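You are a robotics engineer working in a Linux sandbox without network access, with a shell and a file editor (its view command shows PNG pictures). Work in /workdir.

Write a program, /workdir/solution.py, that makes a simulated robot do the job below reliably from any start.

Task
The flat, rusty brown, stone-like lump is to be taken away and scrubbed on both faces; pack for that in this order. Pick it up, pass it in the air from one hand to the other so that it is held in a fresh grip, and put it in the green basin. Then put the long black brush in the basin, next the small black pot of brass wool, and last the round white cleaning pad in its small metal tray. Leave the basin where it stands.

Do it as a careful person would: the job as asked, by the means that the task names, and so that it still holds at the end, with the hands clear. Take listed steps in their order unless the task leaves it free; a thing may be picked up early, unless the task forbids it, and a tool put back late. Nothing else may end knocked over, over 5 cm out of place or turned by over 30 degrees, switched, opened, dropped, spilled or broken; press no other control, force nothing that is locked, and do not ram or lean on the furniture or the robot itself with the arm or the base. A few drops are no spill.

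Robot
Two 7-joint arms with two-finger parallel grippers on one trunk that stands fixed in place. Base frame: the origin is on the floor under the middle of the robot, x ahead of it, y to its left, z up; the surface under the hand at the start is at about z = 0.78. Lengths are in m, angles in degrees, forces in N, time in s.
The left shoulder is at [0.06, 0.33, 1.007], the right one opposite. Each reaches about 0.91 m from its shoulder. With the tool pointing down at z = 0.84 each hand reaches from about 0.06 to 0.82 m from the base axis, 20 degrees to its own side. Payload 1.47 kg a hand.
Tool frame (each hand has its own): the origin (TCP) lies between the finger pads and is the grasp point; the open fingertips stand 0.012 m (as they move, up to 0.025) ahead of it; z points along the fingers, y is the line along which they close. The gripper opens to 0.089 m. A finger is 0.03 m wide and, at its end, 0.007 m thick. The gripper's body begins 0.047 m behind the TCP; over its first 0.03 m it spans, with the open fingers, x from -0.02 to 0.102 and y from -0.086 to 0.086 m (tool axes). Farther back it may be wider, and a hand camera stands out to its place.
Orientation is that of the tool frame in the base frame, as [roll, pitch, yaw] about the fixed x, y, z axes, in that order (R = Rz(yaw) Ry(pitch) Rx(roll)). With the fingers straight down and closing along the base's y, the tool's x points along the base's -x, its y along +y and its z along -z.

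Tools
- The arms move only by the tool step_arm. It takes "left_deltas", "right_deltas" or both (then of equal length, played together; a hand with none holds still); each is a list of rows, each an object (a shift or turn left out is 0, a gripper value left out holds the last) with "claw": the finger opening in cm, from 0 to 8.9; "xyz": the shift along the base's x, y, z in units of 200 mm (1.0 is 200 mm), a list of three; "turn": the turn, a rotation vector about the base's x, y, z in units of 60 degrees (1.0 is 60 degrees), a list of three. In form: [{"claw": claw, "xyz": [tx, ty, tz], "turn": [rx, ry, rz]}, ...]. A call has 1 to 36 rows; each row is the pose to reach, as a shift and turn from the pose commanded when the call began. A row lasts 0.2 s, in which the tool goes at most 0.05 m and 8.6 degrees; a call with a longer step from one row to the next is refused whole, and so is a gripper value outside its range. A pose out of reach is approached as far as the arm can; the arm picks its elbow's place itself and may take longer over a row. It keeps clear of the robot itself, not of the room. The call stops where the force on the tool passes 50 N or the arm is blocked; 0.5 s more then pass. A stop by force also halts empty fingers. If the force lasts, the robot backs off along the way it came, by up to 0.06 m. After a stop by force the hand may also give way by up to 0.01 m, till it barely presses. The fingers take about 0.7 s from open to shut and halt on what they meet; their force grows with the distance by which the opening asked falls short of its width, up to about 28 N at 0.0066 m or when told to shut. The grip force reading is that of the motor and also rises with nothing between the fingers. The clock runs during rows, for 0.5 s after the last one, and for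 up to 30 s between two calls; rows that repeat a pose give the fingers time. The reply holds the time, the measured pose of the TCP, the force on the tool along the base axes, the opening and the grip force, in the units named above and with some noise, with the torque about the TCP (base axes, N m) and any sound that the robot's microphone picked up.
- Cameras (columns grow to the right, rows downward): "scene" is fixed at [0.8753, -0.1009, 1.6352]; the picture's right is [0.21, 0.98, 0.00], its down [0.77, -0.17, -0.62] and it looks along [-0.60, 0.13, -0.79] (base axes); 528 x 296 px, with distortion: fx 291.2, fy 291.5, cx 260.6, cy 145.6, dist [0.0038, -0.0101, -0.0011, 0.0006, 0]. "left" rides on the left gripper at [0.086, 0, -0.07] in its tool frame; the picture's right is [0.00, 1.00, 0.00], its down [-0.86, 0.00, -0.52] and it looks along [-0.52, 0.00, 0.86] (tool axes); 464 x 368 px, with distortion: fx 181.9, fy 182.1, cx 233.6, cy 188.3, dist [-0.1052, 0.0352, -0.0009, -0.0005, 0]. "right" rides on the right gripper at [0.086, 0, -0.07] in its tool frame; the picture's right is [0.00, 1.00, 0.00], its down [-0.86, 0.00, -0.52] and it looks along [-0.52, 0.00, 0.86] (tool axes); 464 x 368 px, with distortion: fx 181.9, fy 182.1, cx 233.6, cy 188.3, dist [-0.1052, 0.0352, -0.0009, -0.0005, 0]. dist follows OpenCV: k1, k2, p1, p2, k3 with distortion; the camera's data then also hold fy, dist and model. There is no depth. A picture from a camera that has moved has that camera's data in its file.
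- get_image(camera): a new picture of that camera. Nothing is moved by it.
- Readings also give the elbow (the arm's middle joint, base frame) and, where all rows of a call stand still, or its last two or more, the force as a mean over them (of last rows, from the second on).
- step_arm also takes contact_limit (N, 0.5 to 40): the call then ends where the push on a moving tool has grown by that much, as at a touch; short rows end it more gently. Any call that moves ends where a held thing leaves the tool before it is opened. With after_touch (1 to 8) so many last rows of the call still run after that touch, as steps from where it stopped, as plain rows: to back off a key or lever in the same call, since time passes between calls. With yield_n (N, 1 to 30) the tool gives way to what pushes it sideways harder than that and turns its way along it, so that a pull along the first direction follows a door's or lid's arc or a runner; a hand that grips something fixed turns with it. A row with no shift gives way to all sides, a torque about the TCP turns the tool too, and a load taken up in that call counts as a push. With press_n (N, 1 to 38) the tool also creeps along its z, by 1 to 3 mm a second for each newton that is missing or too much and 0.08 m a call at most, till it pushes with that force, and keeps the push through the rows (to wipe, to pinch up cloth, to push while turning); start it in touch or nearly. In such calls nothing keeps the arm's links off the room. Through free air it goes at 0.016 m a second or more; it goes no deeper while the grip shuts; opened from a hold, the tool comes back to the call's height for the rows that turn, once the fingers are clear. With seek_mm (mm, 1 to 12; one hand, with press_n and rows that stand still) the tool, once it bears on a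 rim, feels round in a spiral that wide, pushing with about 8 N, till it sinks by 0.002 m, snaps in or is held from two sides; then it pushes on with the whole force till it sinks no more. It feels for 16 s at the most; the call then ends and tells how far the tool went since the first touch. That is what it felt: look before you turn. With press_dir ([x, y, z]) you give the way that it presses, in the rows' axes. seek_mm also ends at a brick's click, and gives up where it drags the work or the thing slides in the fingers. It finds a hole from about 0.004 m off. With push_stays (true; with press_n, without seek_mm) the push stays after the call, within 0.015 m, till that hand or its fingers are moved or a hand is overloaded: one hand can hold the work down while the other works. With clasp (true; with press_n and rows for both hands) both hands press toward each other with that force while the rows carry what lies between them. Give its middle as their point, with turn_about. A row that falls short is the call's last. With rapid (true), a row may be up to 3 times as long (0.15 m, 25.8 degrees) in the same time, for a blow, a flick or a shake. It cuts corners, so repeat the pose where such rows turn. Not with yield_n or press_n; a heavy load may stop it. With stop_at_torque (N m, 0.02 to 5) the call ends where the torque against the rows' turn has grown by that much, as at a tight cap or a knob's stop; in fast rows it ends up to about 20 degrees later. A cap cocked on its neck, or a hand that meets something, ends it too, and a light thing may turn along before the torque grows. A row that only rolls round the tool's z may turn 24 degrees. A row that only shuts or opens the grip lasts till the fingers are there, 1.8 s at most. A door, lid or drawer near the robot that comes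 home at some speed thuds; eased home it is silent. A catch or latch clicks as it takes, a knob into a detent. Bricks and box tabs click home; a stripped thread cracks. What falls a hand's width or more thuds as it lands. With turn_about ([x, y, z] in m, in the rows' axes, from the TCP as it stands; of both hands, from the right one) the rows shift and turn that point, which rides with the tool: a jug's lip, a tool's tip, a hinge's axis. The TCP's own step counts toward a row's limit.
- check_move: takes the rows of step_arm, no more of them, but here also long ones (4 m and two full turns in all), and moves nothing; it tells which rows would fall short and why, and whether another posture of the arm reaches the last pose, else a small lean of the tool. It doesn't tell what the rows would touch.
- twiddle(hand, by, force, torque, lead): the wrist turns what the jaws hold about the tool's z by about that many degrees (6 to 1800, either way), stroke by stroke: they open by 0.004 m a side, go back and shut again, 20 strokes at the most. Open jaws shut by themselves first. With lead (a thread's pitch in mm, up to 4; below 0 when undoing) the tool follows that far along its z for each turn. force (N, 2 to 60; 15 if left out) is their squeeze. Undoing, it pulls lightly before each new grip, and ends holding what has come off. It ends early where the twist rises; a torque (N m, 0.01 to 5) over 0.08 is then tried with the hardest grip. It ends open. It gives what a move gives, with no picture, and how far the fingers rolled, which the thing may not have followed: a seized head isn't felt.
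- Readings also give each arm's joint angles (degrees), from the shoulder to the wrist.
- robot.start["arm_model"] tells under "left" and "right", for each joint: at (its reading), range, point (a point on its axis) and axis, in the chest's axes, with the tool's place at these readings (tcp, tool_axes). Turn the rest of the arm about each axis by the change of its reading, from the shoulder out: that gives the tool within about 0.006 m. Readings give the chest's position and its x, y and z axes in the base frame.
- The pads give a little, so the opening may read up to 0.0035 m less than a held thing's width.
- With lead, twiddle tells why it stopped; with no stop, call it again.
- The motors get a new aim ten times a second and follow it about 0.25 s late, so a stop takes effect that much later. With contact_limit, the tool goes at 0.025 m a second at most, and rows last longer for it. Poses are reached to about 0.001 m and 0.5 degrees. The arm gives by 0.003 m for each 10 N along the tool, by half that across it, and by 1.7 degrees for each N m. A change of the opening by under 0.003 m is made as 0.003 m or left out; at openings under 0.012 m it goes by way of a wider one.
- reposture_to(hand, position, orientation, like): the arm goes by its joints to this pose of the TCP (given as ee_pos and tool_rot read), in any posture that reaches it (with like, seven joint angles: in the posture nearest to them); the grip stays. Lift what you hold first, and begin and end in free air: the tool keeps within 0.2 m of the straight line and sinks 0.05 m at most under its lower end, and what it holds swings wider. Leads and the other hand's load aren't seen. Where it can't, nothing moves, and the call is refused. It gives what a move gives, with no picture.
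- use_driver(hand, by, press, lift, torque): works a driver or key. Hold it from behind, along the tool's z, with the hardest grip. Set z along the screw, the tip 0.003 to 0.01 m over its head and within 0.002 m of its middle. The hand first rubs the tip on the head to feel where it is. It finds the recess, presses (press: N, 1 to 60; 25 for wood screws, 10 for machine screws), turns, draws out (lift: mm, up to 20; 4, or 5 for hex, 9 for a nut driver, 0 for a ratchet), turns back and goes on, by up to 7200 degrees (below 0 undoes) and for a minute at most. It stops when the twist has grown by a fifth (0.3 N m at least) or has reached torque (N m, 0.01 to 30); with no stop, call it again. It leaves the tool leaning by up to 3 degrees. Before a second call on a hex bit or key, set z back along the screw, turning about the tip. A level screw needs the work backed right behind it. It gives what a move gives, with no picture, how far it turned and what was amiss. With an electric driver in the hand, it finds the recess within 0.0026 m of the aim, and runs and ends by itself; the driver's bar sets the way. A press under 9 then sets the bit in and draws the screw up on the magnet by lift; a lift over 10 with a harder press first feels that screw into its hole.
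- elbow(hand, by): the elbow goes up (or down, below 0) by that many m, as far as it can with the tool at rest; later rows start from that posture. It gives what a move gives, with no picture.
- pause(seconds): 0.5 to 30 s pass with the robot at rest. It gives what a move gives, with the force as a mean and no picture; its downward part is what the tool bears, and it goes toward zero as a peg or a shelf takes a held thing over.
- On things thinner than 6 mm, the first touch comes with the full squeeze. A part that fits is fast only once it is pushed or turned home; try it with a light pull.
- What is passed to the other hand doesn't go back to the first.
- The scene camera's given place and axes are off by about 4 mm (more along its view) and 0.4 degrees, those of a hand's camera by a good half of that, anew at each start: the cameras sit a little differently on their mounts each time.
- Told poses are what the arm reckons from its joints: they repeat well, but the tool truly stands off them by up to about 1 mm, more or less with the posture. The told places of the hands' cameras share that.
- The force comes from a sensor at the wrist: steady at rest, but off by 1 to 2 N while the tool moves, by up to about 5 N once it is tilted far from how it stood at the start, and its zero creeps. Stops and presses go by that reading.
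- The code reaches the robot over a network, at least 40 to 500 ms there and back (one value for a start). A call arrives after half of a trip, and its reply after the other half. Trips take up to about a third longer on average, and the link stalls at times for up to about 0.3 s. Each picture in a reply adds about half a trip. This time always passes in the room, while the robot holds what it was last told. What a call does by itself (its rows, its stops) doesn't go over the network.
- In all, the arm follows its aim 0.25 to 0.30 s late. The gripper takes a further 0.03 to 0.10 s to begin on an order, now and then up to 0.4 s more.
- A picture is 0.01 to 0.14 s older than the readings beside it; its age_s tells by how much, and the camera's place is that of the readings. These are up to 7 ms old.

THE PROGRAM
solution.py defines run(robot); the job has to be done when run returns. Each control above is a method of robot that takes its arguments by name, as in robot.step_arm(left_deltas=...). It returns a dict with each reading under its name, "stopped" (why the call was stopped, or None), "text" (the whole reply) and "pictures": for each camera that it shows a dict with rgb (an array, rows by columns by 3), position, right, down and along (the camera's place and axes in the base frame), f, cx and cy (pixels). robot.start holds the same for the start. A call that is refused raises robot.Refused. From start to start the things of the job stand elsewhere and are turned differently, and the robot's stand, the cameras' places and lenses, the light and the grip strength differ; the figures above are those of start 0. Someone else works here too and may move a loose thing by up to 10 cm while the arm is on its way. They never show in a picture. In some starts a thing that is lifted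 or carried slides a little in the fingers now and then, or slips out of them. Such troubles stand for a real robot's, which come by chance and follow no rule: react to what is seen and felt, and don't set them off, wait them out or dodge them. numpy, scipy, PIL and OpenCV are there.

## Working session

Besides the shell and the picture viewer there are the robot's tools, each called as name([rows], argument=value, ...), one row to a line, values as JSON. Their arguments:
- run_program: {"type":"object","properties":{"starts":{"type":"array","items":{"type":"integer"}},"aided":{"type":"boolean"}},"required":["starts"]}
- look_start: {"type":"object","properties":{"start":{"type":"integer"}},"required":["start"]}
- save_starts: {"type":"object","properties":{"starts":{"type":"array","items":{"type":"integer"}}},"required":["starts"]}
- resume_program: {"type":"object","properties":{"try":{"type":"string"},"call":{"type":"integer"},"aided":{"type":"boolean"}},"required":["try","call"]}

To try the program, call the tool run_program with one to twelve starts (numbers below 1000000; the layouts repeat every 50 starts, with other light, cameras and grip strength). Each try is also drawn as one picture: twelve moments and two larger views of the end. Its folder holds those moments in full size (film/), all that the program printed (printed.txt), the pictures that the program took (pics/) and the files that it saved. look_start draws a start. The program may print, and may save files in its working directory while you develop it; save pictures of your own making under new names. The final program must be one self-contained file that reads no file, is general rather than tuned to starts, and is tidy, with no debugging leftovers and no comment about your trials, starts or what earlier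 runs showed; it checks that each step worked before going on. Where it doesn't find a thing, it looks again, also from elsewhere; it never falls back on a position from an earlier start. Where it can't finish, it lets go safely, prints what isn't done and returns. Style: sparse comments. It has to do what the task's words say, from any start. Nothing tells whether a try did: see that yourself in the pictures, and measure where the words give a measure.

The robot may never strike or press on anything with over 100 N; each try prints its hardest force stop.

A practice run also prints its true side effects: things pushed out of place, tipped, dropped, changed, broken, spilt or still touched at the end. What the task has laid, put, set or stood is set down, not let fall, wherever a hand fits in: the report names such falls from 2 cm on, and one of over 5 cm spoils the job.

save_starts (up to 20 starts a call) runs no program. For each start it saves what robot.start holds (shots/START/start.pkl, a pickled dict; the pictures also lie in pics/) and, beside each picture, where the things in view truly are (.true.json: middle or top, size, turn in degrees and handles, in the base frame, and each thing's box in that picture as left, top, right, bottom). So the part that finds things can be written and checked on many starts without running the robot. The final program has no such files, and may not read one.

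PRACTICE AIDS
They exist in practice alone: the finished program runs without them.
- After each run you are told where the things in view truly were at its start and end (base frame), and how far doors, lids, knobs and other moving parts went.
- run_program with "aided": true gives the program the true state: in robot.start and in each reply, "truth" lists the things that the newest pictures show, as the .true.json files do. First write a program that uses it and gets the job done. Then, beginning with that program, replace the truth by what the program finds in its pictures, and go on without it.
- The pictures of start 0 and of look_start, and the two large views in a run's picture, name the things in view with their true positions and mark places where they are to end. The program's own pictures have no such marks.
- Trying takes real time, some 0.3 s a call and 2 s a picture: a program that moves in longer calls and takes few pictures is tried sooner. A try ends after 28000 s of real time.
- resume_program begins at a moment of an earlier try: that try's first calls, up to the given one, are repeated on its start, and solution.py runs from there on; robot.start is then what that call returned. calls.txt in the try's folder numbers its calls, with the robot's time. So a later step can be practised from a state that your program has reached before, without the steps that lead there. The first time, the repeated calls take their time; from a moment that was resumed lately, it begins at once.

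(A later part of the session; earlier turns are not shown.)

resume_program(try="044_start1041", call=39, aided=true)

```text
start 1041: the program ran to its end; ended at 108 s after 2 calls; force stops 0; side effects: none; picture: runs/046_start1041/film.png
truly, at the start (base frame, m): rusty scrap iron lump middle [0.323, -0.183, 0.792], turned 115.0 degrees; basin top [0.34, 0.13, 0.784], turned 90.0 degrees; flux brush middle [0.376, -0.073, 0.789], turned -162.0 degrees; brass wool tip cleaner middle [0.54, 0.13, 0.795], turned 90.0 degrees; alcohol pad middle [0.629, 0.123, 0.787], turned 83.0 degrees; basin middle [0.34, 0.13, 0.833], turned 90.0 degrees; soldering iron middle [0.573, 0.23, 0.825], turned -180.0 degrees; soldering station middle [0.544, 0.38, 0.83], turned 90.0 degrees; insulating tape middle [0.5, -0.165, 0.789], turned 90.0 degrees; lid middle [0.52, -0.07, 0.798], turned 90.0 degrees; rosin tin middle [0.52, -0.07, 0.79], turned 90.0 degrees; soldering iron stand middle [0.58, 0.23, 0.807], turned 90.0 degrees
truly, at the end (base frame, m): rusty scrap iron lump middle [0.343, 0.076, 0.796], turned 35.0 degrees; basin top [0.34, 0.13, 0.784], turned 90.0 degrees; flux brush middle [0.376, -0.073, 0.789], turned -162.0 degrees; brass wool tip cleaner middle [0.54, 0.13, 0.795], turned 90.0 degrees; alcohol pad middle [0.629, 0.123, 0.787], turned 83.0 degrees; basin middle [0.34, 0.13, 0.833], turned 90.0 degrees; solder reel middle [0.566, 0.028, 0.794], turned 70.0 degrees; lid middle [0.52, -0.07, 0.798], turned 90.0 degrees; rosin tin middle [0.52, -0.07, 0.79], turned 90.0 degrees; soldering iron stand middle [0.58, 0.23, 0.807], turned 90.0 degrees; soldering iron middle [0.573, 0.23, 0.825], turned -180.0 degrees; cross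 screwdriver middle [0.23, -0.45, 0.795], turned 90.0 degrees; insulating tape middle [0.5, -0.165, 0.789], turned 90.0 degrees; soldering station middle [0.544, 0.38, 0.83], turned 90.0 degrees; soldering station switch middle [0.611, 0.344, 0.814], turned to -12.0 degrees (shut -12.0, open 12.0); capacitor discharger middle [0.677, -0.019, 0.787], turned 102.0 degrees
truly, parts that move: soldering station switch turns from -12 (shut) to 12 (open) degrees: -12 at the start, -12 to -12 on the way, -12 at the end
time: 106.7
left_ee_pos: [0.3401, 0.1119, 0.8375]
left_tool_rot: [131.9, -0.2, -0.1]
left_contact_force: [0.2, 0.0, -0.3]
left_torque: [-0.06, 0.02, -0.07]
left_gripper_width: 0.0802
left_gripper_force: 0.0
left_joint angles: [1.0, -9.6, 16.5, 159.5, 80.7, 48.6, -50.1]
left_elbow: [0.061, 0.315, 1.304]
right_ee_pos: [0.3195, -0.4701, 1.1008]
right_tool_rot: [179.8, 0.2, -28.4]
right_contact_force: [-0.1, 0.0, 0.2]
right_torque: [0.0, -0.02, 0.01]
right_gripper_width: 0.0887
right_gripper_force: 0.1
right_joint angles: [-22.1, -35.0, -4.1, 126.0, -2.6, 89.1, 3.0]
right_elbow: [-0.0571, -0.2871, 1.277]
left joints allow a turn about the tool's z of: [120.0, -220.0]
chest position: [-0.0, -0.0, 1.007]
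chest axes: [[1.0, 0.0, 0.0], [0.0, 1.0, 0.0], [0.0, 0.0, 1.0]]
scene {'name': 'rusty scrap iron lump', 'centre': [0.343, 0.076, 0.796], 'size': [0.09, 0.074, 0.024], 'yaw': 35.0, 'tilt': 0}
scene {'name': 'basin', 'size': [0.164, 0.164], 'yaw': 90.0}
scene {'name': 'basin', 'centre': [0.34, 0.13, 0.833], 'size': [0.316, 0.308, 0.107], 'yaw': 90.0, 'tilt': 0}
left {'name': 'rusty scrap iron lump', 'centre': [0.343, 0.076, 0.796], 'size': [0.09, 0.074, 0.024], 'yaw': 35.0, 'tilt': 0}
left {'name': 'basin', 'size': [0.164, 0.164], 'yaw': 90.0}
left {'name': 'basin', 'centre': [0.34, 0.13, 0.833], 'size': [0.316, 0.308, 0.107], 'yaw': 90.0, 'tilt': 0}
```

```bash
cd /workdir; cp dev/final_v2.py solution.py; ls runs | tail -4
```

```text
044_start1045
044_start1046
045_start1041
046_start1041
```

```bash
cd /workdir; ls runs/045_start1041 runs/045_start1041/film runs/045_start1041/pics; cat runs/045_start1041/calls.txt | tail; tail -c 900 runs/045_start1041/printed.txt; grep -h -B1 -A1 "SLID.*lump" runs/0[23]*/log.txt | cut -c1-260 | head -40
```

```text
runs/045_start1041:
calls.txt
film
film.png
pics
printed.txt
solution.py

runs/045_start1041/film:
00_0s.png
01_13s.png
02_18s.png
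03_31s.png
04_38s.png
05_52s.png
06_58s.png
07_73s.png
08_79s.png
09_92s.png
10_98s.png
11_103s.png

runs/045_start1041/pics:
055_scene.json
055_scene.png
056_left.json
056_left.png
31 79.0 s step_arm
32 83.3 s step_arm
33 85.3 s step_arm
34 89.2 s step_arm
35 89.7 s get_image
36 91.9 s step_arm
37 97.7 s step_arm
38 101.4 s step_arm
39 101.8 s get_image
40 102.5 s get_image
71, 1.277]
left joints allow a turn about the tool's z of: [120.0, -220.0]
chest position: [-0.0, -0.0, 1.007]
chest axes: [[1.0, 0.0, 0.0], [0.0, 1.0, 0.0], [0.0, 0.0, 1.0]]
stopped in row 14 (left hand): the force on the tool changed by as much as was asked; the commanded pose now lies on the row's li
scene {'name': 'rusty scrap iron lump', 'centre': [0.348, 0.012, 0.796], 'size': [0.09, 0.074, 0.024], 'yaw': 16.0, 'tilt': 0}
scene {'name': 'basin', 'size': [0.164, 0.164], 'yaw': 85.0}
scene {'name': 'basin', 'centre': [0.344, 0.09, 0.833], 'size': [0.316, 0.308, 0.107], 'yaw': 85.0, 'tilt': 0}
left {'name': 'rusty scrap iron lump', 'centre': [0.348, 0.012, 0.796], 'size': [0.09, 0.074, 0.024], 'yaw': 16.0, 'tilt': 0}
left {'name': 'basin', 'size': [0.164, 0.164], 'yaw': 85.0}
left {'name': 'basin', 'centre': [0.344, 0.09, 0.833], 'size': [0.316, 0.308, 0.107], 'yaw': 85.0, 'tilt': 0}
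  [34 82s] l [0.322, -0.178, 0.965] [-0.0, -77.0, -0.0]  err [-0.2, 0.8, 0.7] 0.6 w 0.0234 q [18.0, 6.0, 34.0, 135.0, 125.0, 46.0, -60.0] F [0.1, 0.3, -8.8] IN [1.0, -0.0, 15.0] tilt 13 yaw 41 
  SLID call 35 t 82-85 left rusty lump [1.0, -0.0, 15.0] -> [0.0, -0.0, 18.0] tilt 13 -> 41 z 0.969 w 0.0234 
  [35 85s] l [0.339, 0.079, 0.98] [0.0, -48.0, 0.0]  err [0.6, -0.6, 1.3] 0.1 w 0.0234 q [2.0, -32.0, 17.0, 154.0, 66.0, 62.0, -19.0] F [0.1, 0.0, -8.6] IN [0.0, -0.0, 18.0] tilt 41 yaw 34 
--
PASS_OVER rusty lump
  SLID call 29 t 76-82 right rusty lump [3.0, 0.0, 8.0] -> [2.0, 1.0, 12.0] tilt 1 -> 11 z 0.945 w 0.0808 
  [30 87s] r [0.322, -0.14, 0.95] [-0.0, 15.0, -90.0]  err [0.3, 0.1, -0.1] 0.3 w 0.0808 q [-16.0, -44.0, 38.0, 150.0, 43.0, 69.0, 87.0] F [-0.1, -0.2, -8.7] IN [2.0, 0.0, 11.0] tilt 22 yaw 130 
--
PASS_OVER rusty lump
  SLID call 20 t 51-55 right rusty lump [-6.0, -1.0, 8.0] -> [-0.0, 2.0, 161.0] tilt 10 -> 0 z 0.792 w 0.0 stopped in row 16 (right hand): the held thing left the tool; the commanded pose is now th
the rusty lump slipped from the right hand; fetching it again
--
PASS_OVER rusty lump
  SLID call 20 t 48-51 right rusty lump [-5.0, -1.0, 8.0] -> [13.0, 24.0, 161.0] tilt 7 -> 0 z 0.792 w 0.0 stopped in row 7 (right hand): the held thing left the tool; the commanded pose is now the
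the rusty lump slipped from the right hand; fetching it again
--
LAY_IN_BASIN rusty lump
  SLID call 33 t 75-77 left rusty lump [1.0, 0.0, 14.0] -> [0.0, 1.0, 20.0] tilt 11 -> 10 z 0.963 w 0.0236 
  [33 77s] l [0.371, -0.226, 0.965] [0.0, -79.0, 0.0]  err [-0.1, -0.2, 0.9] 0.3 w 0.0236 q [9.0, 23.0, 46.0, 119.0, 122.0, 38.0, -64.0] F [0.2, 0.0, -8.4] IN [0.0, 1.0, 20.0] tilt 10 yaw 41 
--
  place [0.387, 0.13, 0.799] [-0.0, -0.0, 56.0] rel [0.0, -0.048] room 0.011
  SLID call 60 t 140-148 left rusty lump [2.0, -1.0, 6.0] -> [3.0, -1.0, 8.0] tilt 180 -> 172 z 0.957 w 0.0812 
  [60 148s] l [0.387, 0.13, 0.965] [-0.0, -0.0, 56.0]  err [0.3, -0.3, 0.4] 0.1 w 0.0812 q [-14.0, -22.0, 41.0, 133.0, 16.0, 64.0, 73.0] F [-0.1, -0.4, -8.9] IN [3.0, -1.0, 8.0] tilt 172 yaw -132 
--
  place [0.387, 0.135, 0.799] [-0.0, -0.0, 46.0] rel [0.0, -0.048] room 0.009
  SLID call 52 t 124-129 left rusty lump [3.0, -2.0, 5.0] -> [3.0, 0.0, 4.0] tilt 180 -> 180 z 0.961 w 0.0808 
  [52 129s] l [0.387, 0.135, 0.965] [-0.0, -0.0, 46.0]  err [0.0, 0.3, 0.4] 0.1 w 0.0808 q [-12.0, -22.0, 39.0, 134.0, 16.0, 64.0, 64.0] F [-0.5, -0.3, -9.2] IN [3.0, 0.0, 4.0] tilt 180 yaw -132 
--
  [33 73s] l [0.321, -0.17, 0.965] [0.0, -76.0, 0.0]  err [-0.1, 0.2, 1.4] 0.0 w 0.0235 q [19.0, 4.0, 33.0, 136.0, 125.0, 46.0, -58.0] F [-0.9, 0.0, -8.0] IN [-1.0, 0.0, 11.0] tilt 14 yaw -140 
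  SLID call 34 t 73-76 left rusty lump [-1.0, 0.0, 11.0] -> [-2.0, -0.0, 17.0] tilt 14 -> 41 z 0.954 w 0.0235 
  [34 76s] l [0.343, 0.079, 0.965] [0.0, -48.0, 0.0]  err [-0.7, -0.1, 0.3] 0.2 w 0.0235 q [2.0, -30.0, 17.0, 155.0, 68.0, 60.0, -22.0] F [-0.6, 0.0, -8.0] IN [-2.0, -0.0, 17.0] tilt 41 yaw -147 
--
PUT_IN_BASIN rusty lump
  SLID call 33 t 83-84 left rusty lump [-1.0, -0.0, 12.0] -> [-1.0, -1.0, 18.0] tilt 15 -> 14 z 0.961 w 0.0237 
  [33 84s] l [0.322, -0.119, 0.965] [-0.0, -75.0, -0.0]  err [0.1, 0.7, 1.0] 0.4 w 0.0237 q [19.0, -4.0, 27.0, 144.0, 119.0, 52.0, -54.0] F [0.1, 0.4, -8.3] IN [-1.0, -1.0, 18.0] tilt 14 yaw -140 
--
  [33 81s] l [0.322, -0.173, 0.965] [-0.0, -77.0, -0.0]  err [0.2, 0.8, 1.3] 0.2 w 0.0235 q [19.0, 5.0, 33.0, 135.0, 125.0, 46.0, -58.0] F [0.8, 0.4, -9.0] IN [-1.0, -2.0, 9.0] tilt 14 yaw -141 
  SLID call 34 t 81-85 left rusty lump [-1.0, -2.0, 9.0] -> [-1.0, -2.0, 14.0] tilt 14 -> 42 z 0.954 w 0.0235 
  [34 85s] l [0.343, 0.078, 0.965] [0.0, -48.0, 0.0]  err [-0.4, -0.4, 0.1] 0.2 w 0.0235 q [3.0, -30.0, 17.0, 154.0, 68.0, 60.0, -22.0] F [0.2, -0.2, -8.7] IN [-1.0, -2.0, 14.0] tilt 42 yaw -148 
--
```

View /workdir/runs/045_start1041/film.png

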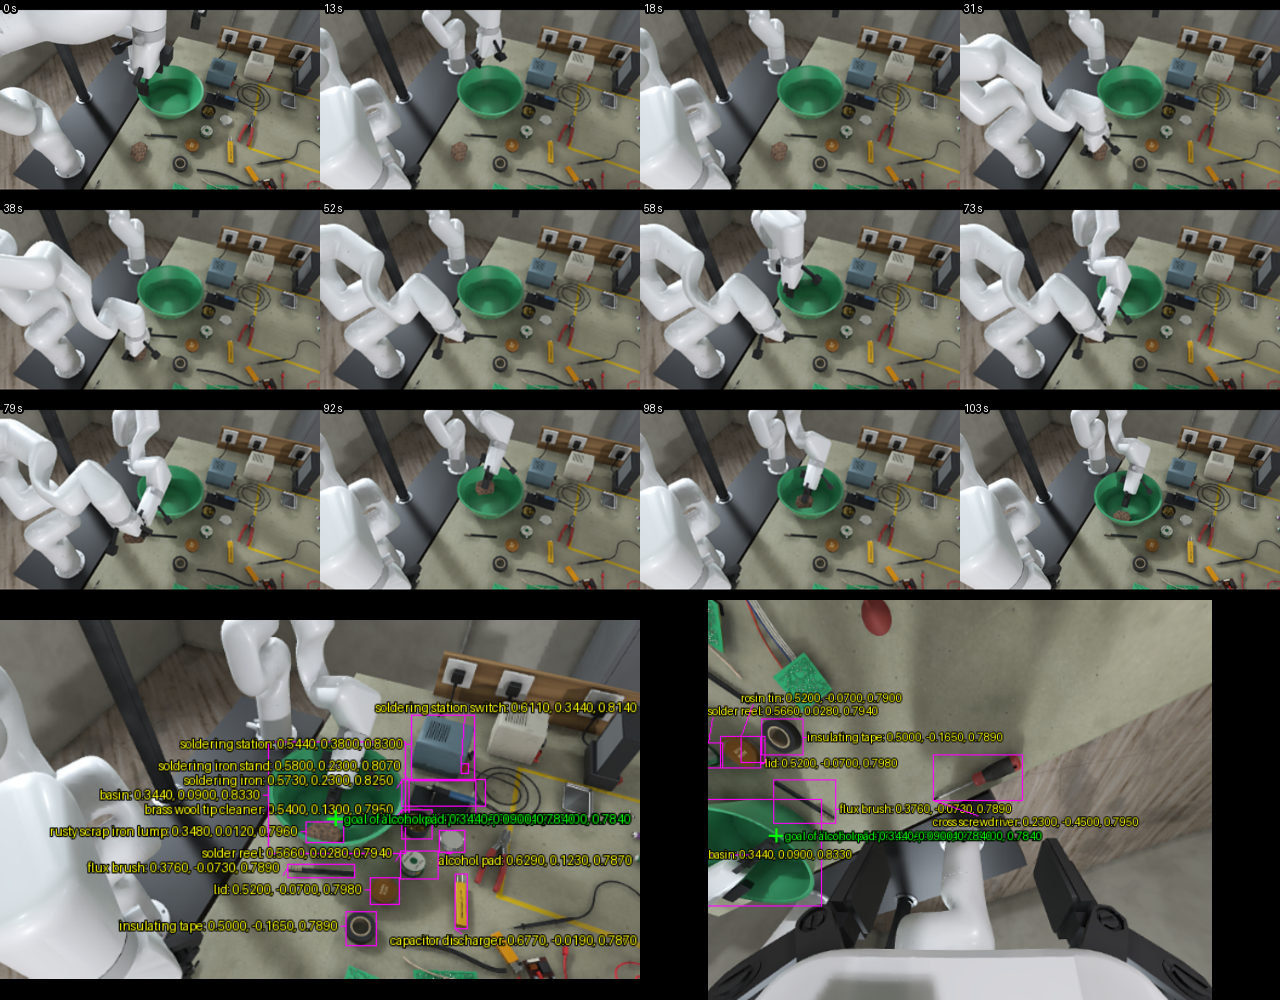

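```bash
cd /workdir; grep -h -E " l .*\[-?0.0, -48.0, -?0.0\] T" runs/03[6-9]*/log.txt | sed -E 's/ q \[[^]]*\]//' | cut -c1-230 | head -24
cat > solution.py <<'E'
import numpy as np
def eased(count):
    rows = np.arange(1, int(np.ceil(count)) + 4)
    steps = np.minimum(np.minimum(rows / 2, (rows[::-1] - 0.5) / 2.5), 1)
    return np.r_[np.cumsum(steps) / steps.sum(), 1]
def show(robot, r):
    print(r["time"], r["left_ee_pos"], r["left_contact_force"], r["left_gripper_width"], r["left_gripper_force"], r.get("stopped"))
    print("   ", r["text"].splitlines()[-1][:400])
def truth(robot):
    r = robot.get_image(camera="scene")
    print([(t["name"][:5], t["centre"], t["tilt"]) for t in r.get("truth", []) if "centre" in t and t["name"] in ("basin", "rusty scrap iron lump")])
def run(robot):
    show(robot, robot.start)
    r = robot.step_arm(left_deltas=[{"xyz": [0, 0, -0.057 * s / 0.2]} for s in eased(19)], contact_limit=5)
    show(robot, r); truth(robot)
E
```

```text
  [53 136s] l [0.385, 0.128, 0.867] [0.0, -48.0, 0.0] T err [-0.7, -0.4, 0.6] 0.1 w 0.0237 F [-0.1, 0.0, -9.2] IN [0.0, -0.0, 16.0] tilt 43 yaw 34 
  [54 141s] l [0.385, 0.128, 0.81] [0.0, -48.0, 0.0] T err [0.1, 0.7, 11.0] 0.1 w 0.0237 F [0.1, 0.7, -8.1] IN [0.0, 0.0, 16.0] tilt 43 yaw 34 stopped in row 20 (left hand): the force on the tool changed by as muc
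  [37 89s] l [0.393, 0.128, 0.866] [0.0, -48.0, 0.0] T err [-0.4, 0.1, 0.2] 0.2 w 0.0235 F [-1.2, 1.0, -10.2] IN [-1.0, 0.0, 14.0] tilt 42 yaw -146 
  [38 94s] l [0.393, 0.128, 0.809] [0.0, -48.0, 0.0] T err [0.1, 0.3, 8.7] 0.3 w 0.0235 F [-0.8, 0.9, -9.8] IN [0.0, 1.0, 14.0] tilt 42 yaw -146 stopped in row 21 (left hand): the force on the tool changed by as muc
  [38 87s] l [0.385, 0.079, 0.868] [0.0, -48.0, 0.0] T err [-0.1, 0.6, 0.8] 0.1 w 0.0236 F [0.2, 0.2, -8.5] IN [0.0, -0.0, 16.0] tilt 43 yaw 33 
  [39 92s] l [0.385, 0.079, 0.811] [0.0, -48.0, 0.0] T err [-0.4, -0.1, 10.7] 0.1 w 0.0236 F [0.7, 0.7, -7.0] IN [0.0, 0.0, 16.0] tilt 43 yaw 33 stopped in row 20 (left hand): the force on the tool changed by as muc
  [46 111s] l [0.387, 0.126, 0.866] [0.0, -48.0, 0.0] T err [-0.1, 0.7, -0.0] 0.0 w 0.0238 F [1.6, -3.1, -10.2] IN [0.0, -0.0, 14.0] tilt 42 yaw 34 
  [47 115s] l [0.387, 0.126, 0.809] [0.0, -48.0, 0.0] T err [-0.1, 0.1, 10.3] 0.0 w 0.0238 F [1.7, -2.8, -9.1] IN [0.0, 1.0, 14.0] tilt 42 yaw 34 stopped in row 20 (left hand): the force on the tool changed by as muc
  [37 96s] l [0.391, 0.131, 0.865] [0.0, -48.0, 0.0] T err [0.1, -0.3, -0.1] 0.2 w 0.0237 F [0.0, 0.0, -9.0] IN [-1.0, 1.0, 10.0] tilt 43 yaw -148 
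  [38 102s] l [0.391, 0.131, 0.808] [0.0, -48.0, 0.0] T err [-0.5, 1.0, 6.4] 0.3 w 0.0237 F [-0.3, 0.0, -8.1] IN [-1.0, 1.0, 9.0] tilt 42 yaw -148 stopped in row 21 (left hand): the force on the tool changed by as muc
  [37 86s] l [0.387, 0.077, 0.867] [0.0, -48.0, 0.0] T err [0.3, 0.1, 12.7] 0.4 w 0.0235 F [-0.7, 0.0, -8.6] IN [0.0, -0.0, 21.0] tilt 42 yaw 34 stopped in row 21 (left hand): the force on the tool changed by as muc
  [42 98s] l [0.387, 0.077, 0.867] [0.0, -48.0, 0.0] T err [-0.7, 0.2, 0.1] 0.3 w 0.0235 F [-0.4, -0.1, -8.5] IN [1.0, 1.0, 22.0] tilt 42 yaw 34 
  [43 102s] l [0.387, 0.077, 0.81] [0.0, -48.0, 0.0] T err [0.4, -0.2, 14.8] 0.2 w 0.0235 F [-0.1, 0.3, -7.4] IN [1.0, -0.0, 22.0] tilt 42 yaw 34 stopped in row 18 (left hand): the force on the tool changed by as muc
  [37 81s] l [0.342, 0.078, 0.866] [0.0, -48.0, 0.0] T err [-0.0, 0.3, 0.0] 0.1 w 0.0236 F [0.3, 0.1, -9.0] IN [-0.0, -0.0, 19.0] tilt 42 yaw -148 
  [38 86s] l [0.342, 0.078, 0.809] [0.0, -48.0, 0.0] T err [0.4, -0.5, 12.3] 0.1 w 0.0236 F [0.6, 0.1, -7.6] IN [-0.0, 0.0, 18.0] tilt 42 yaw -148 stopped in row 19 (left hand): the force on the tool changed by as muc
  [38 98s] l [0.336, 0.075, 0.867] [0.0, -48.0, 0.0] T err [-0.3, -0.4, -0.1] 0.3 w 0.0237 F [-1.8, -0.2, -8.2] IN [1.0, -1.0, 14.0] tilt 42 yaw 33 
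  [39 103s] l [0.336, 0.075, 0.81] [0.0, -48.0, 0.0] T err [0.0, 0.4, 10.3] 0.4 w 0.0237 F [-1.5, 0.4, -6.9] IN [0.0, -0.0, 14.0] tilt 43 yaw 34 stopped in row 20 (left hand): the force on the tool changed by as muc
  [38 98s] l [0.343, 0.076, 0.866] [0.0, -48.0, 0.0] T err [0.5, -0.9, -0.1] 0.4 w 0.0238 F [0.7, -0.7, -8.6] IN [-1.0, 0.0, 12.0] tilt 43 yaw -149 
  [39 102s] l [0.343, 0.076, 0.809] [0.0, -48.0, 0.0] T err [0.7, 0.4, 7.9] 0.3 w 0.0238 F [1.0, -0.5, -7.5] IN [-1.0, 0.0, 12.0] tilt 42 yaw -148 stopped in row 21 (left hand): the force on the tool changed by as muc
  [38 101s] l [0.345, 0.079, 0.867] [0.0, -48.0, 0.0] T err [0.7, -0.2, 0.0] 0.2 w 0.0237 F [0.8, 0.6, -9.7] IN [-2.0, 0.0, 14.0] tilt 42 yaw -146 
  [39 106s] l [0.345, 0.079, 0.81] [0.0, -48.0, 0.0] T err [-0.7, -0.2, 8.5] 0.4 w 0.0237 F [0.7, 1.0, -8.7] IN [-2.0, 0.0, 14.0] tilt 42 yaw -146 stopped in row 21 (left hand): the force on the tool changed by as muc
  [37 88s] l [0.336, 0.079, 0.867] [0.0, -48.0, 0.0] T err [-0.1, -0.6, 0.4] 0.1 w 0.0237 F [0.4, 0.6, -8.8] IN [0.0, 1.0, 15.0] tilt 43 yaw 33 
  [38 92s] l [0.336, 0.079, 0.81] [0.0, -48.0, 0.0] T err [-0.4, 0.6, 10.3] 0.1 w 0.0237 F [-0.2, 0.8, -7.4] IN [1.0, 1.0, 15.0] tilt 42 yaw 33 stopped in row 20 (left hand): the force on the tool changed by as muc
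  [37 97s] l [0.343, 0.078, 0.866] [0.0, -48.0, 0.0] T err [-0.7, 0.4, 1.1] 0.1 w 0.0238 F [-0.8, 0.6, -8.9] IN [-1.0, 1.0, 15.0] tilt 41 yaw -147 
```

resume_program(try="044_start1041", call=37, aided=true)

```text
start 1041: the program ran to its end; ended at 102 s after 2 calls; force stops 0; side effects: basin was pushed out of place; picture: runs/047_start1041/film.png
truly, at the start (base frame, m): rusty scrap iron lump middle [0.323, -0.183, 0.792], turned 115.0 degrees; basin top [0.34, 0.13, 0.784], turned 90.0 degrees; flux brush middle [0.376, -0.073, 0.789], turned -162.0 degrees; brass wool tip cleaner middle [0.54, 0.13, 0.795], turned 90.0 degrees; alcohol pad middle [0.629, 0.123, 0.787], turned 83.0 degrees; basin middle [0.34, 0.13, 0.833], turned 90.0 degrees; soldering iron middle [0.573, 0.23, 0.825], turned -180.0 degrees; soldering station middle [0.544, 0.38, 0.83], turned 90.0 degrees; insulating tape middle [0.5, -0.165, 0.789], turned 90.0 degrees; lid middle [0.52, -0.07, 0.798], turned 90.0 degrees; rosin tin middle [0.52, -0.07, 0.79], turned 90.0 degrees; soldering iron stand middle [0.58, 0.23, 0.807], turned 90.0 degrees
truly, at the end (base frame, m): rusty scrap iron lump middle [0.353, -0.001, 0.796], turned 9.0 degrees; basin top [0.35, 0.075, 0.784], turned 83.0 degrees; flux brush middle [0.376, -0.073, 0.789], turned -162.0 degrees; brass wool tip cleaner middle [0.54, 0.13, 0.795], turned 90.0 degrees; alcohol pad middle [0.629, 0.123, 0.787], turned 83.0 degrees; basin middle [0.35, 0.075, 0.833], turned 83.0 degrees; solder reel middle [0.566, 0.028, 0.794], turned 70.0 degrees; lid middle [0.52, -0.07, 0.798], turned 90.0 degrees; rosin tin middle [0.52, -0.07, 0.79], turned 90.0 degrees; soldering iron stand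 middle [0.58, 0.23, 0.807], turned 90.0 degrees; insulating tape middle [0.5, -0.165, 0.789], turned 90.0 degrees; soldering iron middle [0.573, 0.23, 0.825], turned -180.0 degrees; cross screwdriver middle [0.23, -0.45, 0.795], turned 90.0 degrees; capacitor discharger middle [0.677, -0.019, 0.787], turned 102.0 degrees; soldering station middle [0.544, 0.38, 0.83], turned 90.0 degrees; soldering station switch middle [0.611, 0.344, 0.814], turned to -12.0 degrees (shut -12.0, open 12.0)
truly, parts that move: temperature dial turns from 0 (shut) to 270 (open) degrees: 0 at the start, 0 to 0 on the way, 0 at the end; soldering station switch turns from -12 (shut) to 12 (open) degrees: -12 at the start, -12 to -12 on the way, -12 at the end
97.7 [0.3391, 0.0784, 0.8671] [0.0, 0.0, -9.2] 0.0235 23.8 None
    chest axes: [[1.0, 0.0, -0.0001], [0.0, 1.0, 0.0], [0.0001, 0.0, 1.0]]
101.4 [0.3397, 0.0783, 0.8356] [0.5, -0.2, -0.3] 0.0245 0.2 stopped in row 14 (left hand): the force on the tool changed by as much as was asked; the commanded pose now lies on the row's line, as far along as the tool got
    stopped in row 14 (left hand): the force on the tool changed by as much as was asked; the commanded pose now lies on the row's line, as far along as the tool got
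[('rusty', [0.353, -0.001, 0.796], 0), ('basin', [0.35, 0.075, 0.833], 0)]
```

```bash
cd /workdir; cp solution.py dev/diag1.py; cp dev/final_v2.py solution.py
```

```text
(no output)
```

```bash
cd /workdir; cat > solution.py <<'E'
import numpy as np
from scipy.spatial.transform import Rotation
def show(robot, r):
    p = robot.get_image(camera="scene")
    T = {t["name"]: t for t in p.get("truth", []) if "centre" in t}
    ax = Rotation.from_euler("xyz", r["left_tool_rot"], degrees=True).as_matrix()
    t = T["rusty scrap iron lump"]
    print(r["time"], r["left_ee_pos"], r["left_contact_force"], r["left_torque"], r["left_gripper_width"], r["left_gripper_force"], (r.get("stopped") or "")[:70],
          "IN", np.round((np.array(t["centre"]) - r["left_ee_pos"]) @ ax * 1000), t["tilt"], t["yaw"], T["basin"]["centre"])
def run(robot):
    show(robot, robot.start)
    robot.get_image(camera="left")
    for d in (0.012, 0.009, 0.006, 0.003, 0.003, 0.003, 0.003, 0.003, 0.003, 0.003):
        n = int(round(d / 0.003))
        r = robot.step_arm(left_deltas=[{"xyz": [0, 0, -d * (k + 1) / n / 0.2]} for k in range(n)], contact_limit=5)
        show(robot, r)
        if r["stopped"]: break
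E
```

```text
(no output)
```

resume_program(try="044_start1041", call=37, aided=true)

```text
start 1041: the program ran to its end; ended at 117 s after 20 calls; force stops 0; side effects: iron lump is still touched; picture: runs/048_start1041/film.png
truly, at the start (base frame, m): rusty scrap iron lump middle [0.323, -0.183, 0.792], turned 115.0 degrees; basin top [0.34, 0.13, 0.784], turned 90.0 degrees; flux brush middle [0.376, -0.073, 0.789], turned -162.0 degrees; brass wool tip cleaner middle [0.54, 0.13, 0.795], turned 90.0 degrees; alcohol pad middle [0.629, 0.123, 0.787], turned 83.0 degrees; basin middle [0.34, 0.13, 0.833], turned 90.0 degrees; soldering iron middle [0.573, 0.23, 0.825], turned -180.0 degrees; soldering station middle [0.544, 0.38, 0.83], turned 90.0 degrees; insulating tape middle [0.5, -0.165, 0.789], turned 90.0 degrees; lid middle [0.52, -0.07, 0.798], turned 90.0 degrees; rosin tin middle [0.52, -0.07, 0.79], turned 90.0 degrees; soldering iron stand middle [0.58, 0.23, 0.807], turned 90.0 degrees
truly, at the end (base frame, m): rusty scrap iron lump middle [0.339, 0.064, 0.81], turned 33.0 degrees; basin top [0.34, 0.13, 0.784], turned 90.0 degrees; flux brush middle [0.376, -0.073, 0.789], turned -162.0 degrees; brass wool tip cleaner middle [0.54, 0.13, 0.795], turned 90.0 degrees; alcohol pad middle [0.629, 0.123, 0.787], turned 83.0 degrees; basin middle [0.34, 0.13, 0.833], turned 90.0 degrees; solder reel middle [0.566, 0.028, 0.794], turned 70.0 degrees; lid middle [0.52, -0.07, 0.798], turned 90.0 degrees; rosin tin middle [0.52, -0.07, 0.79], turned 90.0 degrees; soldering iron stand middle [0.58, 0.23, 0.807], turned 90.0 degrees; insulating tape middle [0.5, -0.165, 0.789], turned 90.0 degrees; soldering iron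 middle [0.573, 0.23, 0.825], turned -180.0 degrees; cross screwdriver middle [0.23, -0.45, 0.795], turned 90.0 degrees; capacitor discharger middle [0.677, -0.019, 0.787], turned 102.0 degrees; soldering station middle [0.544, 0.38, 0.83], turned 90.0 degrees; soldering station switch middle [0.611, 0.344, 0.814], turned to -12.0 degrees (shut -12.0, open 12.0)
truly, parts that move: soldering station switch turns from -12 (shut) to 12 (open) degrees: -12 at the start, -12 to -12 on the way, -12 at the end
97.7 [0.3391, 0.0784, 0.8671] [0.0, 0.0, -9.2] [0.05, 0.01, -0.05] 0.0235 23.8  IN [-0. -0. 19.] 42 33.0 [0.34, 0.13, 0.833]
100.8 [0.3393, 0.0778, 0.8555] [0.2, -0.5, -9.5] [0.06, 0.01, -0.05] 0.0235 23.7  IN [ 1.  0. 19.] 42 33.0 [0.34, 0.13, 0.833]
103.0 [0.3391, 0.0781, 0.8468] [0.0, -0.5, -9.4] [0.09, 0.0, -0.06] 0.0235 24.5  IN [-0. -0. 19.] 42 33.0 [0.34, 0.13, 0.833]
105.0 [0.3396, 0.078, 0.8405] [-0.2, 0.3, -9.2] [0.05, 0.01, -0.04] 0.0235 23.8  IN [ 1.  0. 19.] 42 33.0 [0.34, 0.13, 0.833]
106.8 [0.3393, 0.0775, 0.8372] [-0.2, 0.1, -8.9] [0.08, -0.01, -0.03] 0.0235 24.2  IN [-0.  1. 19.] 42 33.0 [0.34, 0.13, 0.833]
108.7 [0.3393, 0.0781, 0.8344] [0.2, 0.2, -9.2] [0.04, 0.02, -0.07] 0.0235 24.2  IN [ 1.  0. 19.] 42 33.0 [0.34, 0.13, 0.833]
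110.5 [0.3395, 0.0776, 0.8312] [0.0, 0.1, -9.2] [0.05, 0.01, -0.06] 0.0235 24.1  IN [ 1.  0. 20.] 42 33.0 [0.34, 0.13, 0.833]
112.2 [0.3392, 0.0782, 0.8282] [0.4, 0.1, -9.2] [0.03, 0.05, -0.09] 0.0235 24.5  IN [ 1.  0. 19.] 42 33.0 [0.34, 0.13, 0.833]
114.0 [0.3397, 0.0779, 0.8255] [0.0, 0.1, -9.1] [0.05, 0.01, -0.05] 0.0235 24.3  IN [ 0.  1. 19.] 42 33.0 [0.34, 0.13, 0.833]
116.1 [0.3388, 0.0781, 0.823] [-0.1, 0.2, -8.4] [0.06, 0.03, -0.06] 0.0235 23.8 stopped in row 1 (left hand): the force on the tool changed by as much IN [ 0. -0. 19.] 42 33.0 [0.34, 0.13, 0.833]
```

```bash
cd /workdir; cp solution.py dev/diag2.py; cp dev/final_v2.py solution.py; cat runs/048_start1041/printed.txt
```

```text
97.7 [0.3391, 0.0784, 0.8671] [0.0, 0.0, -9.2] [0.05, 0.01, -0.05] 0.0235 23.8  IN [-0. -0. 19.] 42 33.0 [0.34, 0.13, 0.833]
100.8 [0.3393, 0.0778, 0.8555] [0.2, -0.5, -9.5] [0.06, 0.01, -0.05] 0.0235 23.7  IN [ 1.  0. 19.] 42 33.0 [0.34, 0.13, 0.833]
103.0 [0.3391, 0.0781, 0.8468] [0.0, -0.5, -9.4] [0.09, 0.0, -0.06] 0.0235 24.5  IN [-0. -0. 19.] 42 33.0 [0.34, 0.13, 0.833]
105.0 [0.3396, 0.078, 0.8405] [-0.2, 0.3, -9.2] [0.05, 0.01, -0.04] 0.0235 23.8  IN [ 1.  0. 19.] 42 33.0 [0.34, 0.13, 0.833]
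106.8 [0.3393, 0.0775, 0.8372] [-0.2, 0.1, -8.9] [0.08, -0.01, -0.03] 0.0235 24.2  IN [-0.  1. 19.] 42 33.0 [0.34, 0.13, 0.833]
108.7 [0.3393, 0.0781, 0.8344] [0.2, 0.2, -9.2] [0.04, 0.02, -0.07] 0.0235 24.2  IN [ 1.  0. 19.] 42 33.0 [0.34, 0.13, 0.833]
110.5 [0.3395, 0.0776, 0.8312] [0.0, 0.1, -9.2] [0.05, 0.01, -0.06] 0.0235 24.1  IN [ 1.  0. 20.] 42 33.0 [0.34, 0.13, 0.833]
112.2 [0.3392, 0.0782, 0.8282] [0.4, 0.1, -9.2] [0.03, 0.05, -0.09] 0.0235 24.5  IN [ 1.  0. 19.] 42 33.0 [0.34, 0.13, 0.833]
114.0 [0.3397, 0.0779, 0.8255] [0.0, 0.1, -9.1] [0.05, 0.01, -0.05] 0.0235 24.3  IN [ 0.  1. 19.] 42 33.0 [0.34, 0.13, 0.833]
116.1 [0.3388, 0.0781, 0.823] [-0.1, 0.2, -8.4] [0.06, 0.03, -0.06] 0.0235 23.8 stopped in row 1 (left hand): the force on the tool changed by as much IN [ 0. -0. 19.] 42 33.0 [0.34, 0.13, 0.833]
```

```bash
cd /workdir; cat > solution.py <<'E'
import numpy as np
from scipy.spatial.transform import Rotation
def eased(count):
    rows = np.arange(1, int(np.ceil(count)) + 4)
    steps = np.minimum(np.minimum(rows / 2, (rows[::-1] - 0.5) / 2.5), 1)
    return np.r_[np.cumsum(steps) / steps.sum(), 1]
def show(robot, r):
    p = robot.get_image(camera="scene")
    T = {t["name"]: t for t in p.get("truth", []) if "centre" in t}
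    ax = Rotation.from_euler("xyz", r["left_tool_rot"], degrees=True).as_matrix()
    t = T["rusty scrap iron lump"]
    print(r["time"], r["left_ee_pos"], r["left_contact_force"], r["left_torque"], r["left_gripper_width"], r["left_gripper_force"], (r.get("stopped") or "")[:70],
          "IN", np.round((np.array(t["centre"]) - r["left_ee_pos"]) @ ax * 1000), t["tilt"], t["yaw"], T["basin"]["centre"])
def run(robot):
    r = robot.step_arm(left_deltas=[{"xyz": [0, 0, -0.057 * s / 0.2]} for s in eased(19)], contact_limit=13)
    show(robot, r)
E
grep -n "touch" dev/p2_vision.py dev/p1_core.py
```

```text
dev/p2_vision.py:111:    touch, sure, headroom = 4.0, 0.6, 0.0
dev/p2_vision.py:151:    height, width, opening, touch = 0.024, 0.081, OPEN, 12.0
```

resume_program(try="044_start1041", call=37, aided=true)

```text
start 1041: the program ran to its end; ended at 103 s after 2 calls; force stops 0; side effects: iron lump is still touched; picture: runs/049_start1041/film.png
truly, at the start (base frame, m): rusty scrap iron lump middle [0.323, -0.183, 0.792], turned 115.0 degrees; basin top [0.34, 0.13, 0.784], turned 90.0 degrees; flux brush middle [0.376, -0.073, 0.789], turned -162.0 degrees; brass wool tip cleaner middle [0.54, 0.13, 0.795], turned 90.0 degrees; alcohol pad middle [0.629, 0.123, 0.787], turned 83.0 degrees; basin middle [0.34, 0.13, 0.833], turned 90.0 degrees; soldering iron middle [0.573, 0.23, 0.825], turned -180.0 degrees; soldering station middle [0.544, 0.38, 0.83], turned 90.0 degrees; insulating tape middle [0.5, -0.165, 0.789], turned 90.0 degrees; lid middle [0.52, -0.07, 0.798], turned 90.0 degrees; rosin tin middle [0.52, -0.07, 0.79], turned 90.0 degrees; soldering iron stand middle [0.58, 0.23, 0.807], turned 90.0 degrees
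truly, at the end (base frame, m): rusty scrap iron lump middle [0.339, 0.064, 0.81], turned 33.0 degrees; basin top [0.34, 0.13, 0.784], turned 90.0 degrees; flux brush middle [0.376, -0.073, 0.789], turned -162.0 degrees; brass wool tip cleaner middle [0.54, 0.13, 0.795], turned 90.0 degrees; alcohol pad middle [0.629, 0.123, 0.787], turned 83.0 degrees; basin middle [0.34, 0.13, 0.833], turned 90.0 degrees; solder reel middle [0.566, 0.028, 0.794], turned 70.0 degrees; lid middle [0.52, -0.07, 0.798], turned 90.0 degrees; rosin tin middle [0.52, -0.07, 0.79], turned 90.0 degrees; soldering iron stand middle [0.58, 0.23, 0.807], turned 90.0 degrees; insulating tape middle [0.5, -0.165, 0.789], turned 90.0 degrees; soldering iron middle [0.573, 0.23, 0.825], turned -180.0 degrees; cross screwdriver middle [0.23, -0.45, 0.795], turned 90.0 degrees; capacitor discharger middle [0.677, -0.019, 0.787], turned 102.0 degrees; soldering station middle [0.544, 0.38, 0.83], turned 90.0 degrees; soldering station switch middle [0.611, 0.344, 0.814], turned to -12.0 degrees (shut -12.0, open 12.0)
truly, parts that move: soldering station switch turns from -12 (shut) to 12 (open) degrees: -12 at the start, -12 to -12 on the way, -12 at the end
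102.5 [0.3395, 0.0784, 0.8229] [1.1, -0.2, -8.3] [0.05, 0.07, -0.09] 0.0235 24.6 stopped in row 20 (left hand): the force on the tool changed by as muc IN [-0.  0. 19.] 41 33.0 [0.34, 0.13, 0.833]
```

resume_program(try="044_start1041", call=37, aided=true)

```text
start 1041: the program ran to its end; ended at 103 s after 2 calls; force stops 0; side effects: iron lump is still touched; picture: runs/050_start1041/film.png
truly, at the start (base frame, m): rusty scrap iron lump middle [0.323, -0.183, 0.792], turned 115.0 degrees; basin top [0.34, 0.13, 0.784], turned 90.0 degrees; flux brush middle [0.376, -0.073, 0.789], turned -162.0 degrees; brass wool tip cleaner middle [0.54, 0.13, 0.795], turned 90.0 degrees; alcohol pad middle [0.629, 0.123, 0.787], turned 83.0 degrees; basin middle [0.34, 0.13, 0.833], turned 90.0 degrees; soldering iron middle [0.573, 0.23, 0.825], turned -180.0 degrees; soldering station middle [0.544, 0.38, 0.83], turned 90.0 degrees; insulating tape middle [0.5, -0.165, 0.789], turned 90.0 degrees; lid middle [0.52, -0.07, 0.798], turned 90.0 degrees; rosin tin middle [0.52, -0.07, 0.79], turned 90.0 degrees; soldering iron stand middle [0.58, 0.23, 0.807], turned 90.0 degrees
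truly, at the end (base frame, m): rusty scrap iron lump middle [0.339, 0.064, 0.81], turned 33.0 degrees; basin top [0.34, 0.13, 0.784], turned 90.0 degrees; flux brush middle [0.376, -0.073, 0.789], turned -162.0 degrees; brass wool tip cleaner middle [0.54, 0.13, 0.795], turned 90.0 degrees; alcohol pad middle [0.629, 0.123, 0.787], turned 83.0 degrees; basin middle [0.34, 0.13, 0.833], turned 90.0 degrees; solder reel middle [0.566, 0.028, 0.794], turned 70.0 degrees; lid middle [0.52, -0.07, 0.798], turned 90.0 degrees; rosin tin middle [0.52, -0.07, 0.79], turned 90.0 degrees; soldering iron stand middle [0.58, 0.23, 0.807], turned 90.0 degrees; insulating tape middle [0.5, -0.165, 0.789], turned 90.0 degrees; soldering iron middle [0.573, 0.23, 0.825], turned -180.0 degrees; cross screwdriver middle [0.23, -0.45, 0.795], turned 90.0 degrees; capacitor discharger middle [0.677, -0.019, 0.787], turned 102.0 degrees; soldering station middle [0.544, 0.38, 0.83], turned 90.0 degrees; soldering station switch middle [0.611, 0.344, 0.814], turned to -12.0 degrees (shut -12.0, open 12.0)
truly, parts that move: soldering station switch turns from -12 (shut) to 12 (open) degrees: -12 at the start, -12 to -12 on the way, -12 at the end
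102.5 [0.3395, 0.0784, 0.8229] [1.1, -0.2, -8.3] [0.05, 0.07, -0.09] 0.0235 24.6 stopped in row 20 (left hand): the force on the tool changed by as muc IN [-0.  0. 19.] 41 33.0 [0.34, 0.13, 0.833]
```

```bash
cd /workdir; cp solution.py dev/diag3.py; cp dev/final_v2.py solution.py
```

```text
(no output)
```

```bash
cd /workdir; echo "grip forces:"; grep -h "squeeze" runs/0[23]*/log.txt | awk '{w=$3; k=(w<0.004?"empty":w<0.015?"brush":w<0.03?"faces":w<0.07?"potpad":"edges"); f=$4; if(!(k in mn)||f<mn[k])mn[k]=f; if(f>mx[k])mx[k]=f; n[k]++} END{for(k in n)print k,n[k],mn[k],mx[k]}'
echo "lump slips:"; for f in runs/0[1-4]*/log.txt; do grep -H -B3 "rusty lump slipped" $f | grep -E "SLID|\] [lr] " | tail -1 | sed -E 's/ q \[[^]]*\]//' | cut -c1-220; done
echo "basin moves:"; grep -H "MOVED.* basin " runs/0[1-4]*/log.txt | cut -c1-200
```

```text
grip forces:
edges 178 20.4 28.5
faces 144 20.8 28.6
potpad 321 20.4 28.7
brush 176 20.3 28.7
lump slips:
runs/011_start3/log.txt-  [68 164s] l [0.338, 0.078, 0.844] [0.0, 0.0, 64.0] T err [0.3, -0.7, -1.2] 0.3 w 0.0084 F [1.1, -0.8, 0.1] stopped in row 4 (left hand): the force on the tool changed by as much as was asked; th
runs/017_start0/log.txt-  [26 63s] r [0.321, -0.139, 0.83] [-0.0, 0.0, -21.0]  err [-0.5, -2.0, -1.2] 0.2 w 0.0 F [0.0, -0.3, 0.1] IN [-5.0, -1.0, 37.0] tilt 0 yaw -48 stopped in row 6 (right hand): the held thing left t
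runs/017_start27/log.txt-  [18 37s] r [0.35, -0.148, 0.83] [0.0, -0.0, 53.0]  err [0.7, -0.7, -1.0] 0.1 w 0.0 F [-0.2, 0.2, 0.6] IN [-6.0, -0.0, 37.0] tilt 0 yaw -48 stopped in row 6 (right hand): the held thing left the
runs/019_start103/log.txt-  [23 52s] r [0.303, -0.29, 0.798] [-0.0, 0.0, 79.0]  err [-0.1, -0.0, 0.1] 0.0 w 0.0888 F [0.0, -0.2, 0.1] IN [-6.0, -4.0, 6.0] tilt 0 yaw -50 
runs/019_start107/log.txt-  [15 39s] r [0.294, -0.114, 0.799] [-0.0, 0.0, -11.0]  err [0.6, 0.9, 0.2] 0.4 w 0.0888 F [-0.4, 1.1, 0.2] IN [-8.0, -4.0, 7.0] tilt 0 yaw -49 
runs/024_start107/log.txt-  [23 56s] r [0.296, -0.201, 0.799] [-0.0, -0.0, -11.0]  err [0.3, 0.8, -0.1] 0.0 w 0.0888 F [0.0, 0.0, 0.2] IN [-6.0, -4.0, 7.0] tilt 0 yaw -51 
runs/024_start117/log.txt-  SLID call 20 t 51-55 right rusty lump [-6.0, -1.0, 8.0] -> [-0.0, 2.0, 161.0] tilt 10 -> 0 z 0.792 w 0.0 stopped in row 16 (right hand): the held thing left the tool; the commanded pose is now
runs/025_start128/log.txt-  SLID call 20 t 48-51 right rusty lump [-5.0, -1.0, 8.0] -> [13.0, 24.0, 161.0] tilt 7 -> 0 z 0.792 w 0.0 stopped in row 7 (right hand): the held thing left the tool; the commanded pose is now 
runs/026_start131/log.txt-  [58 153s] l [0.384, -0.177, 0.795] [0.0, 0.0, -112.0]  err [-0.6, -0.3, 0.0] 0.0 w 0.0888 F [-1.0, 0.7, -0.1] IN [-6.0, 5.0, 3.0] tilt 180 yaw 50 
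runs/028_start141/log.txt-  SLID call 19 t 38-40 right rusty lump [1.0, 0.0, 109.0] -> [-1.0, -1.0, 173.0] tilt 0 -> 0 z 0.792 w 0.0 
runs/029_start246/log.txt-  SLID call 20 t 46-49 right rusty lump [7.0, -3.0, 7.0] -> [12.0, 37.0, 172.0] tilt 0 -> 0 z 0.792 w 0.0 stopped in row 11 (right hand): the held thing left the tool; the commanded pose is now 
runs/029_start248/log.txt-  [15 41s] r [0.275, -0.234, 0.799] [-0.0, -0.0, 54.0]  err [-0.0, 0.8, 0.1] 0.0 w 0.0887 F [0.1, 0.3, 0.4] IN [-7.0, -4.0, 7.0] tilt 0 yaw -49 
runs/030_start331/log.txt-  SLID call 42 t 90-92 right rusty lump [2.0, 1.0, 8.0] -> [3.0, 3.0, 169.0] tilt 0 -> 0 z 0.792 w 0.0 stopped in row 6 (right hand): the held thing left the tool; the commanded pose is now the
runs/032_start366/log.txt-  SLID call 35 t 77-79 right rusty lump [1.0, 0.0, 9.0] -> [12.0, 8.0, 164.0] tilt 8 -> 0 z 0.792 w 0.0 stopped in row 5 (right hand): the held thing left the tool; the commanded pose is now the
runs/032_start367/log.txt-  [75 191s] r [0.277, -0.125, 0.799] [-1.0, -0.0, -36.0]  err [0.1, 0.2, 0.2] 0.0 w 0.0888 F [0.0, 0.9, 0.3] IN [6.0, -7.0, 7.0] tilt 0 yaw 62 
runs/032_start369/log.txt-  [15 34s] r [0.282, -0.169, 0.8] [0.0, -0.0, 58.0]  err [0.4, -0.3, -0.2] 0.1 w 0.0888 F [-0.2, -0.3, 0.1] IN [3.0, 4.0, 7.0] tilt 0 yaw 132 
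runs/033_start383/log.txt-  SLID call 34 t 82-86 right rusty lump [8.0, 44.0, 165.0] -> [96.0, 14.0, 138.0] tilt 0 -> 0 z 0.792 w 0.0 
runs/034_start376/log.txt-  [15 42s] r [0.288, -0.158, 0.799] [0.0, -0.0, 45.0]  err [0.2, 0.5, 0.0] 0.0 w 0.0888 F [-0.1, 0.1, -0.1] IN [4.0, 4.0, 7.0] tilt 0 yaw 131 
runs/034_start390/log.txt-  [18 45s] r [0.304, -0.09, 0.965] [1.0, 0.0, 71.0]  err [-1.6, -0.8, -1.1] 0.2 w 0.0384 F [-0.2, -0.3, -0.3]  stopped in row 11 (right hand): the held thing left the tool; the comm
runs/037_start419/log.txt-  SLID call 20 t 48-53 right rusty lump [-18.0, 2.0, 167.0] -> [32.0, 61.0, 155.0] tilt 0 -> 0 z 0.792 w 0.0 
runs/039_start424/log.txt-  [74 163s] l [0.371, -0.189, 0.796] [-0.0, -0.0, -64.0]  err [0.4, -0.5, -0.9] 0.0 w 0.0888 F [0.3, -0.5, 0.2] IN [-7.0, 4.0, 3.0] tilt 180 yaw 49 
runs/039_start425/log.txt-  [15 40s] r [0.31, -0.166, 0.801] [4.0, 7.0, 56.0]  err [0.4, -0.7, -0.3] 0.1 w 0.0889 F [0.2, -0.1, 0.1] IN [3.0, 3.0, 9.0] tilt 0 yaw 131 
runs/041_start1009/log.txt-  SLID call 72 t 194-198 right rusty lump [3.0, 2.0, 170.0] -> [7.0, -8.0, 167.0] tilt 0 -> 0 z 0.792 w 0.0 
basin moves:
runs/019_start110/log.txt:  MOVED call 88 basin [0.34, 0.18, 0.833] -> [0.335, 0.185, 0.833] d 0.007 yaw 90.0 -> 93.0 tilt 0
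runs/026_start133/log.txt:  MOVED call 38 basin [0.34, 0.08, 0.833] -> [0.348, 0.146, 0.833] d 0.066 yaw 90.0 -> 94.0 tilt 0
runs/032_start367/log.txt:  MOVED call 27 basin [0.34, 0.13, 0.833] -> [0.338, 0.126, 0.842] d 0.010 yaw 90.0 -> 91.0 tilt 4
runs/032_start367/log.txt:  MOVED call 28 basin [0.338, 0.126, 0.842] -> [0.333, 0.119, 0.85] d 0.012 yaw 91.0 -> 93.0 tilt 9
runs/032_start367/log.txt:  MOVED call 29 basin [0.333, 0.119, 0.85] -> [0.335, 0.148, 0.84] d 0.031 yaw 93.0 -> 92.0 tilt 3
runs/032_start367/log.txt:  MOVED call 33 basin [0.334, 0.147, 0.842] -> [0.332, 0.138, 0.855] d 0.016 yaw 93.0 -> 93.0 tilt 12
runs/032_start367/log.txt:  MOVED call 34 basin [0.332, 0.138, 0.855] -> [0.335, 0.151, 0.833] d 0.026 yaw 93.0 -> 93.0 tilt 0
runs/032_start367/log.txt:  MOVED call 37 basin [0.335, 0.151, 0.833] -> [0.334, 0.149, 0.839] d 0.006 yaw 93.0 -> 93.0 tilt 3
runs/032_start367/log.txt:  MOVED call 38 basin [0.334, 0.149, 0.839] -> [0.33, 0.147, 0.86] d 0.021 yaw 93.0 -> 94.0 tilt 15
runs/032_start367/log.txt:  MOVED call 39 basin [0.33, 0.147, 0.86] -> [0.329, 0.207, 0.866] d 0.060 yaw 94.0 -> 94.0 tilt 19
runs/032_start367/log.txt:  MOVED call 40 basin [0.329, 0.207, 0.866] -> [0.331, 0.216, 0.855] d 0.014 yaw 94.0 -> 94.0 tilt 12
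runs/032_start367/log.txt:  MOVED call 41 basin [0.331, 0.216, 0.855] -> [0.336, 0.228, 0.833] d 0.026 yaw 94.0 -> 92.0 tilt 0
```

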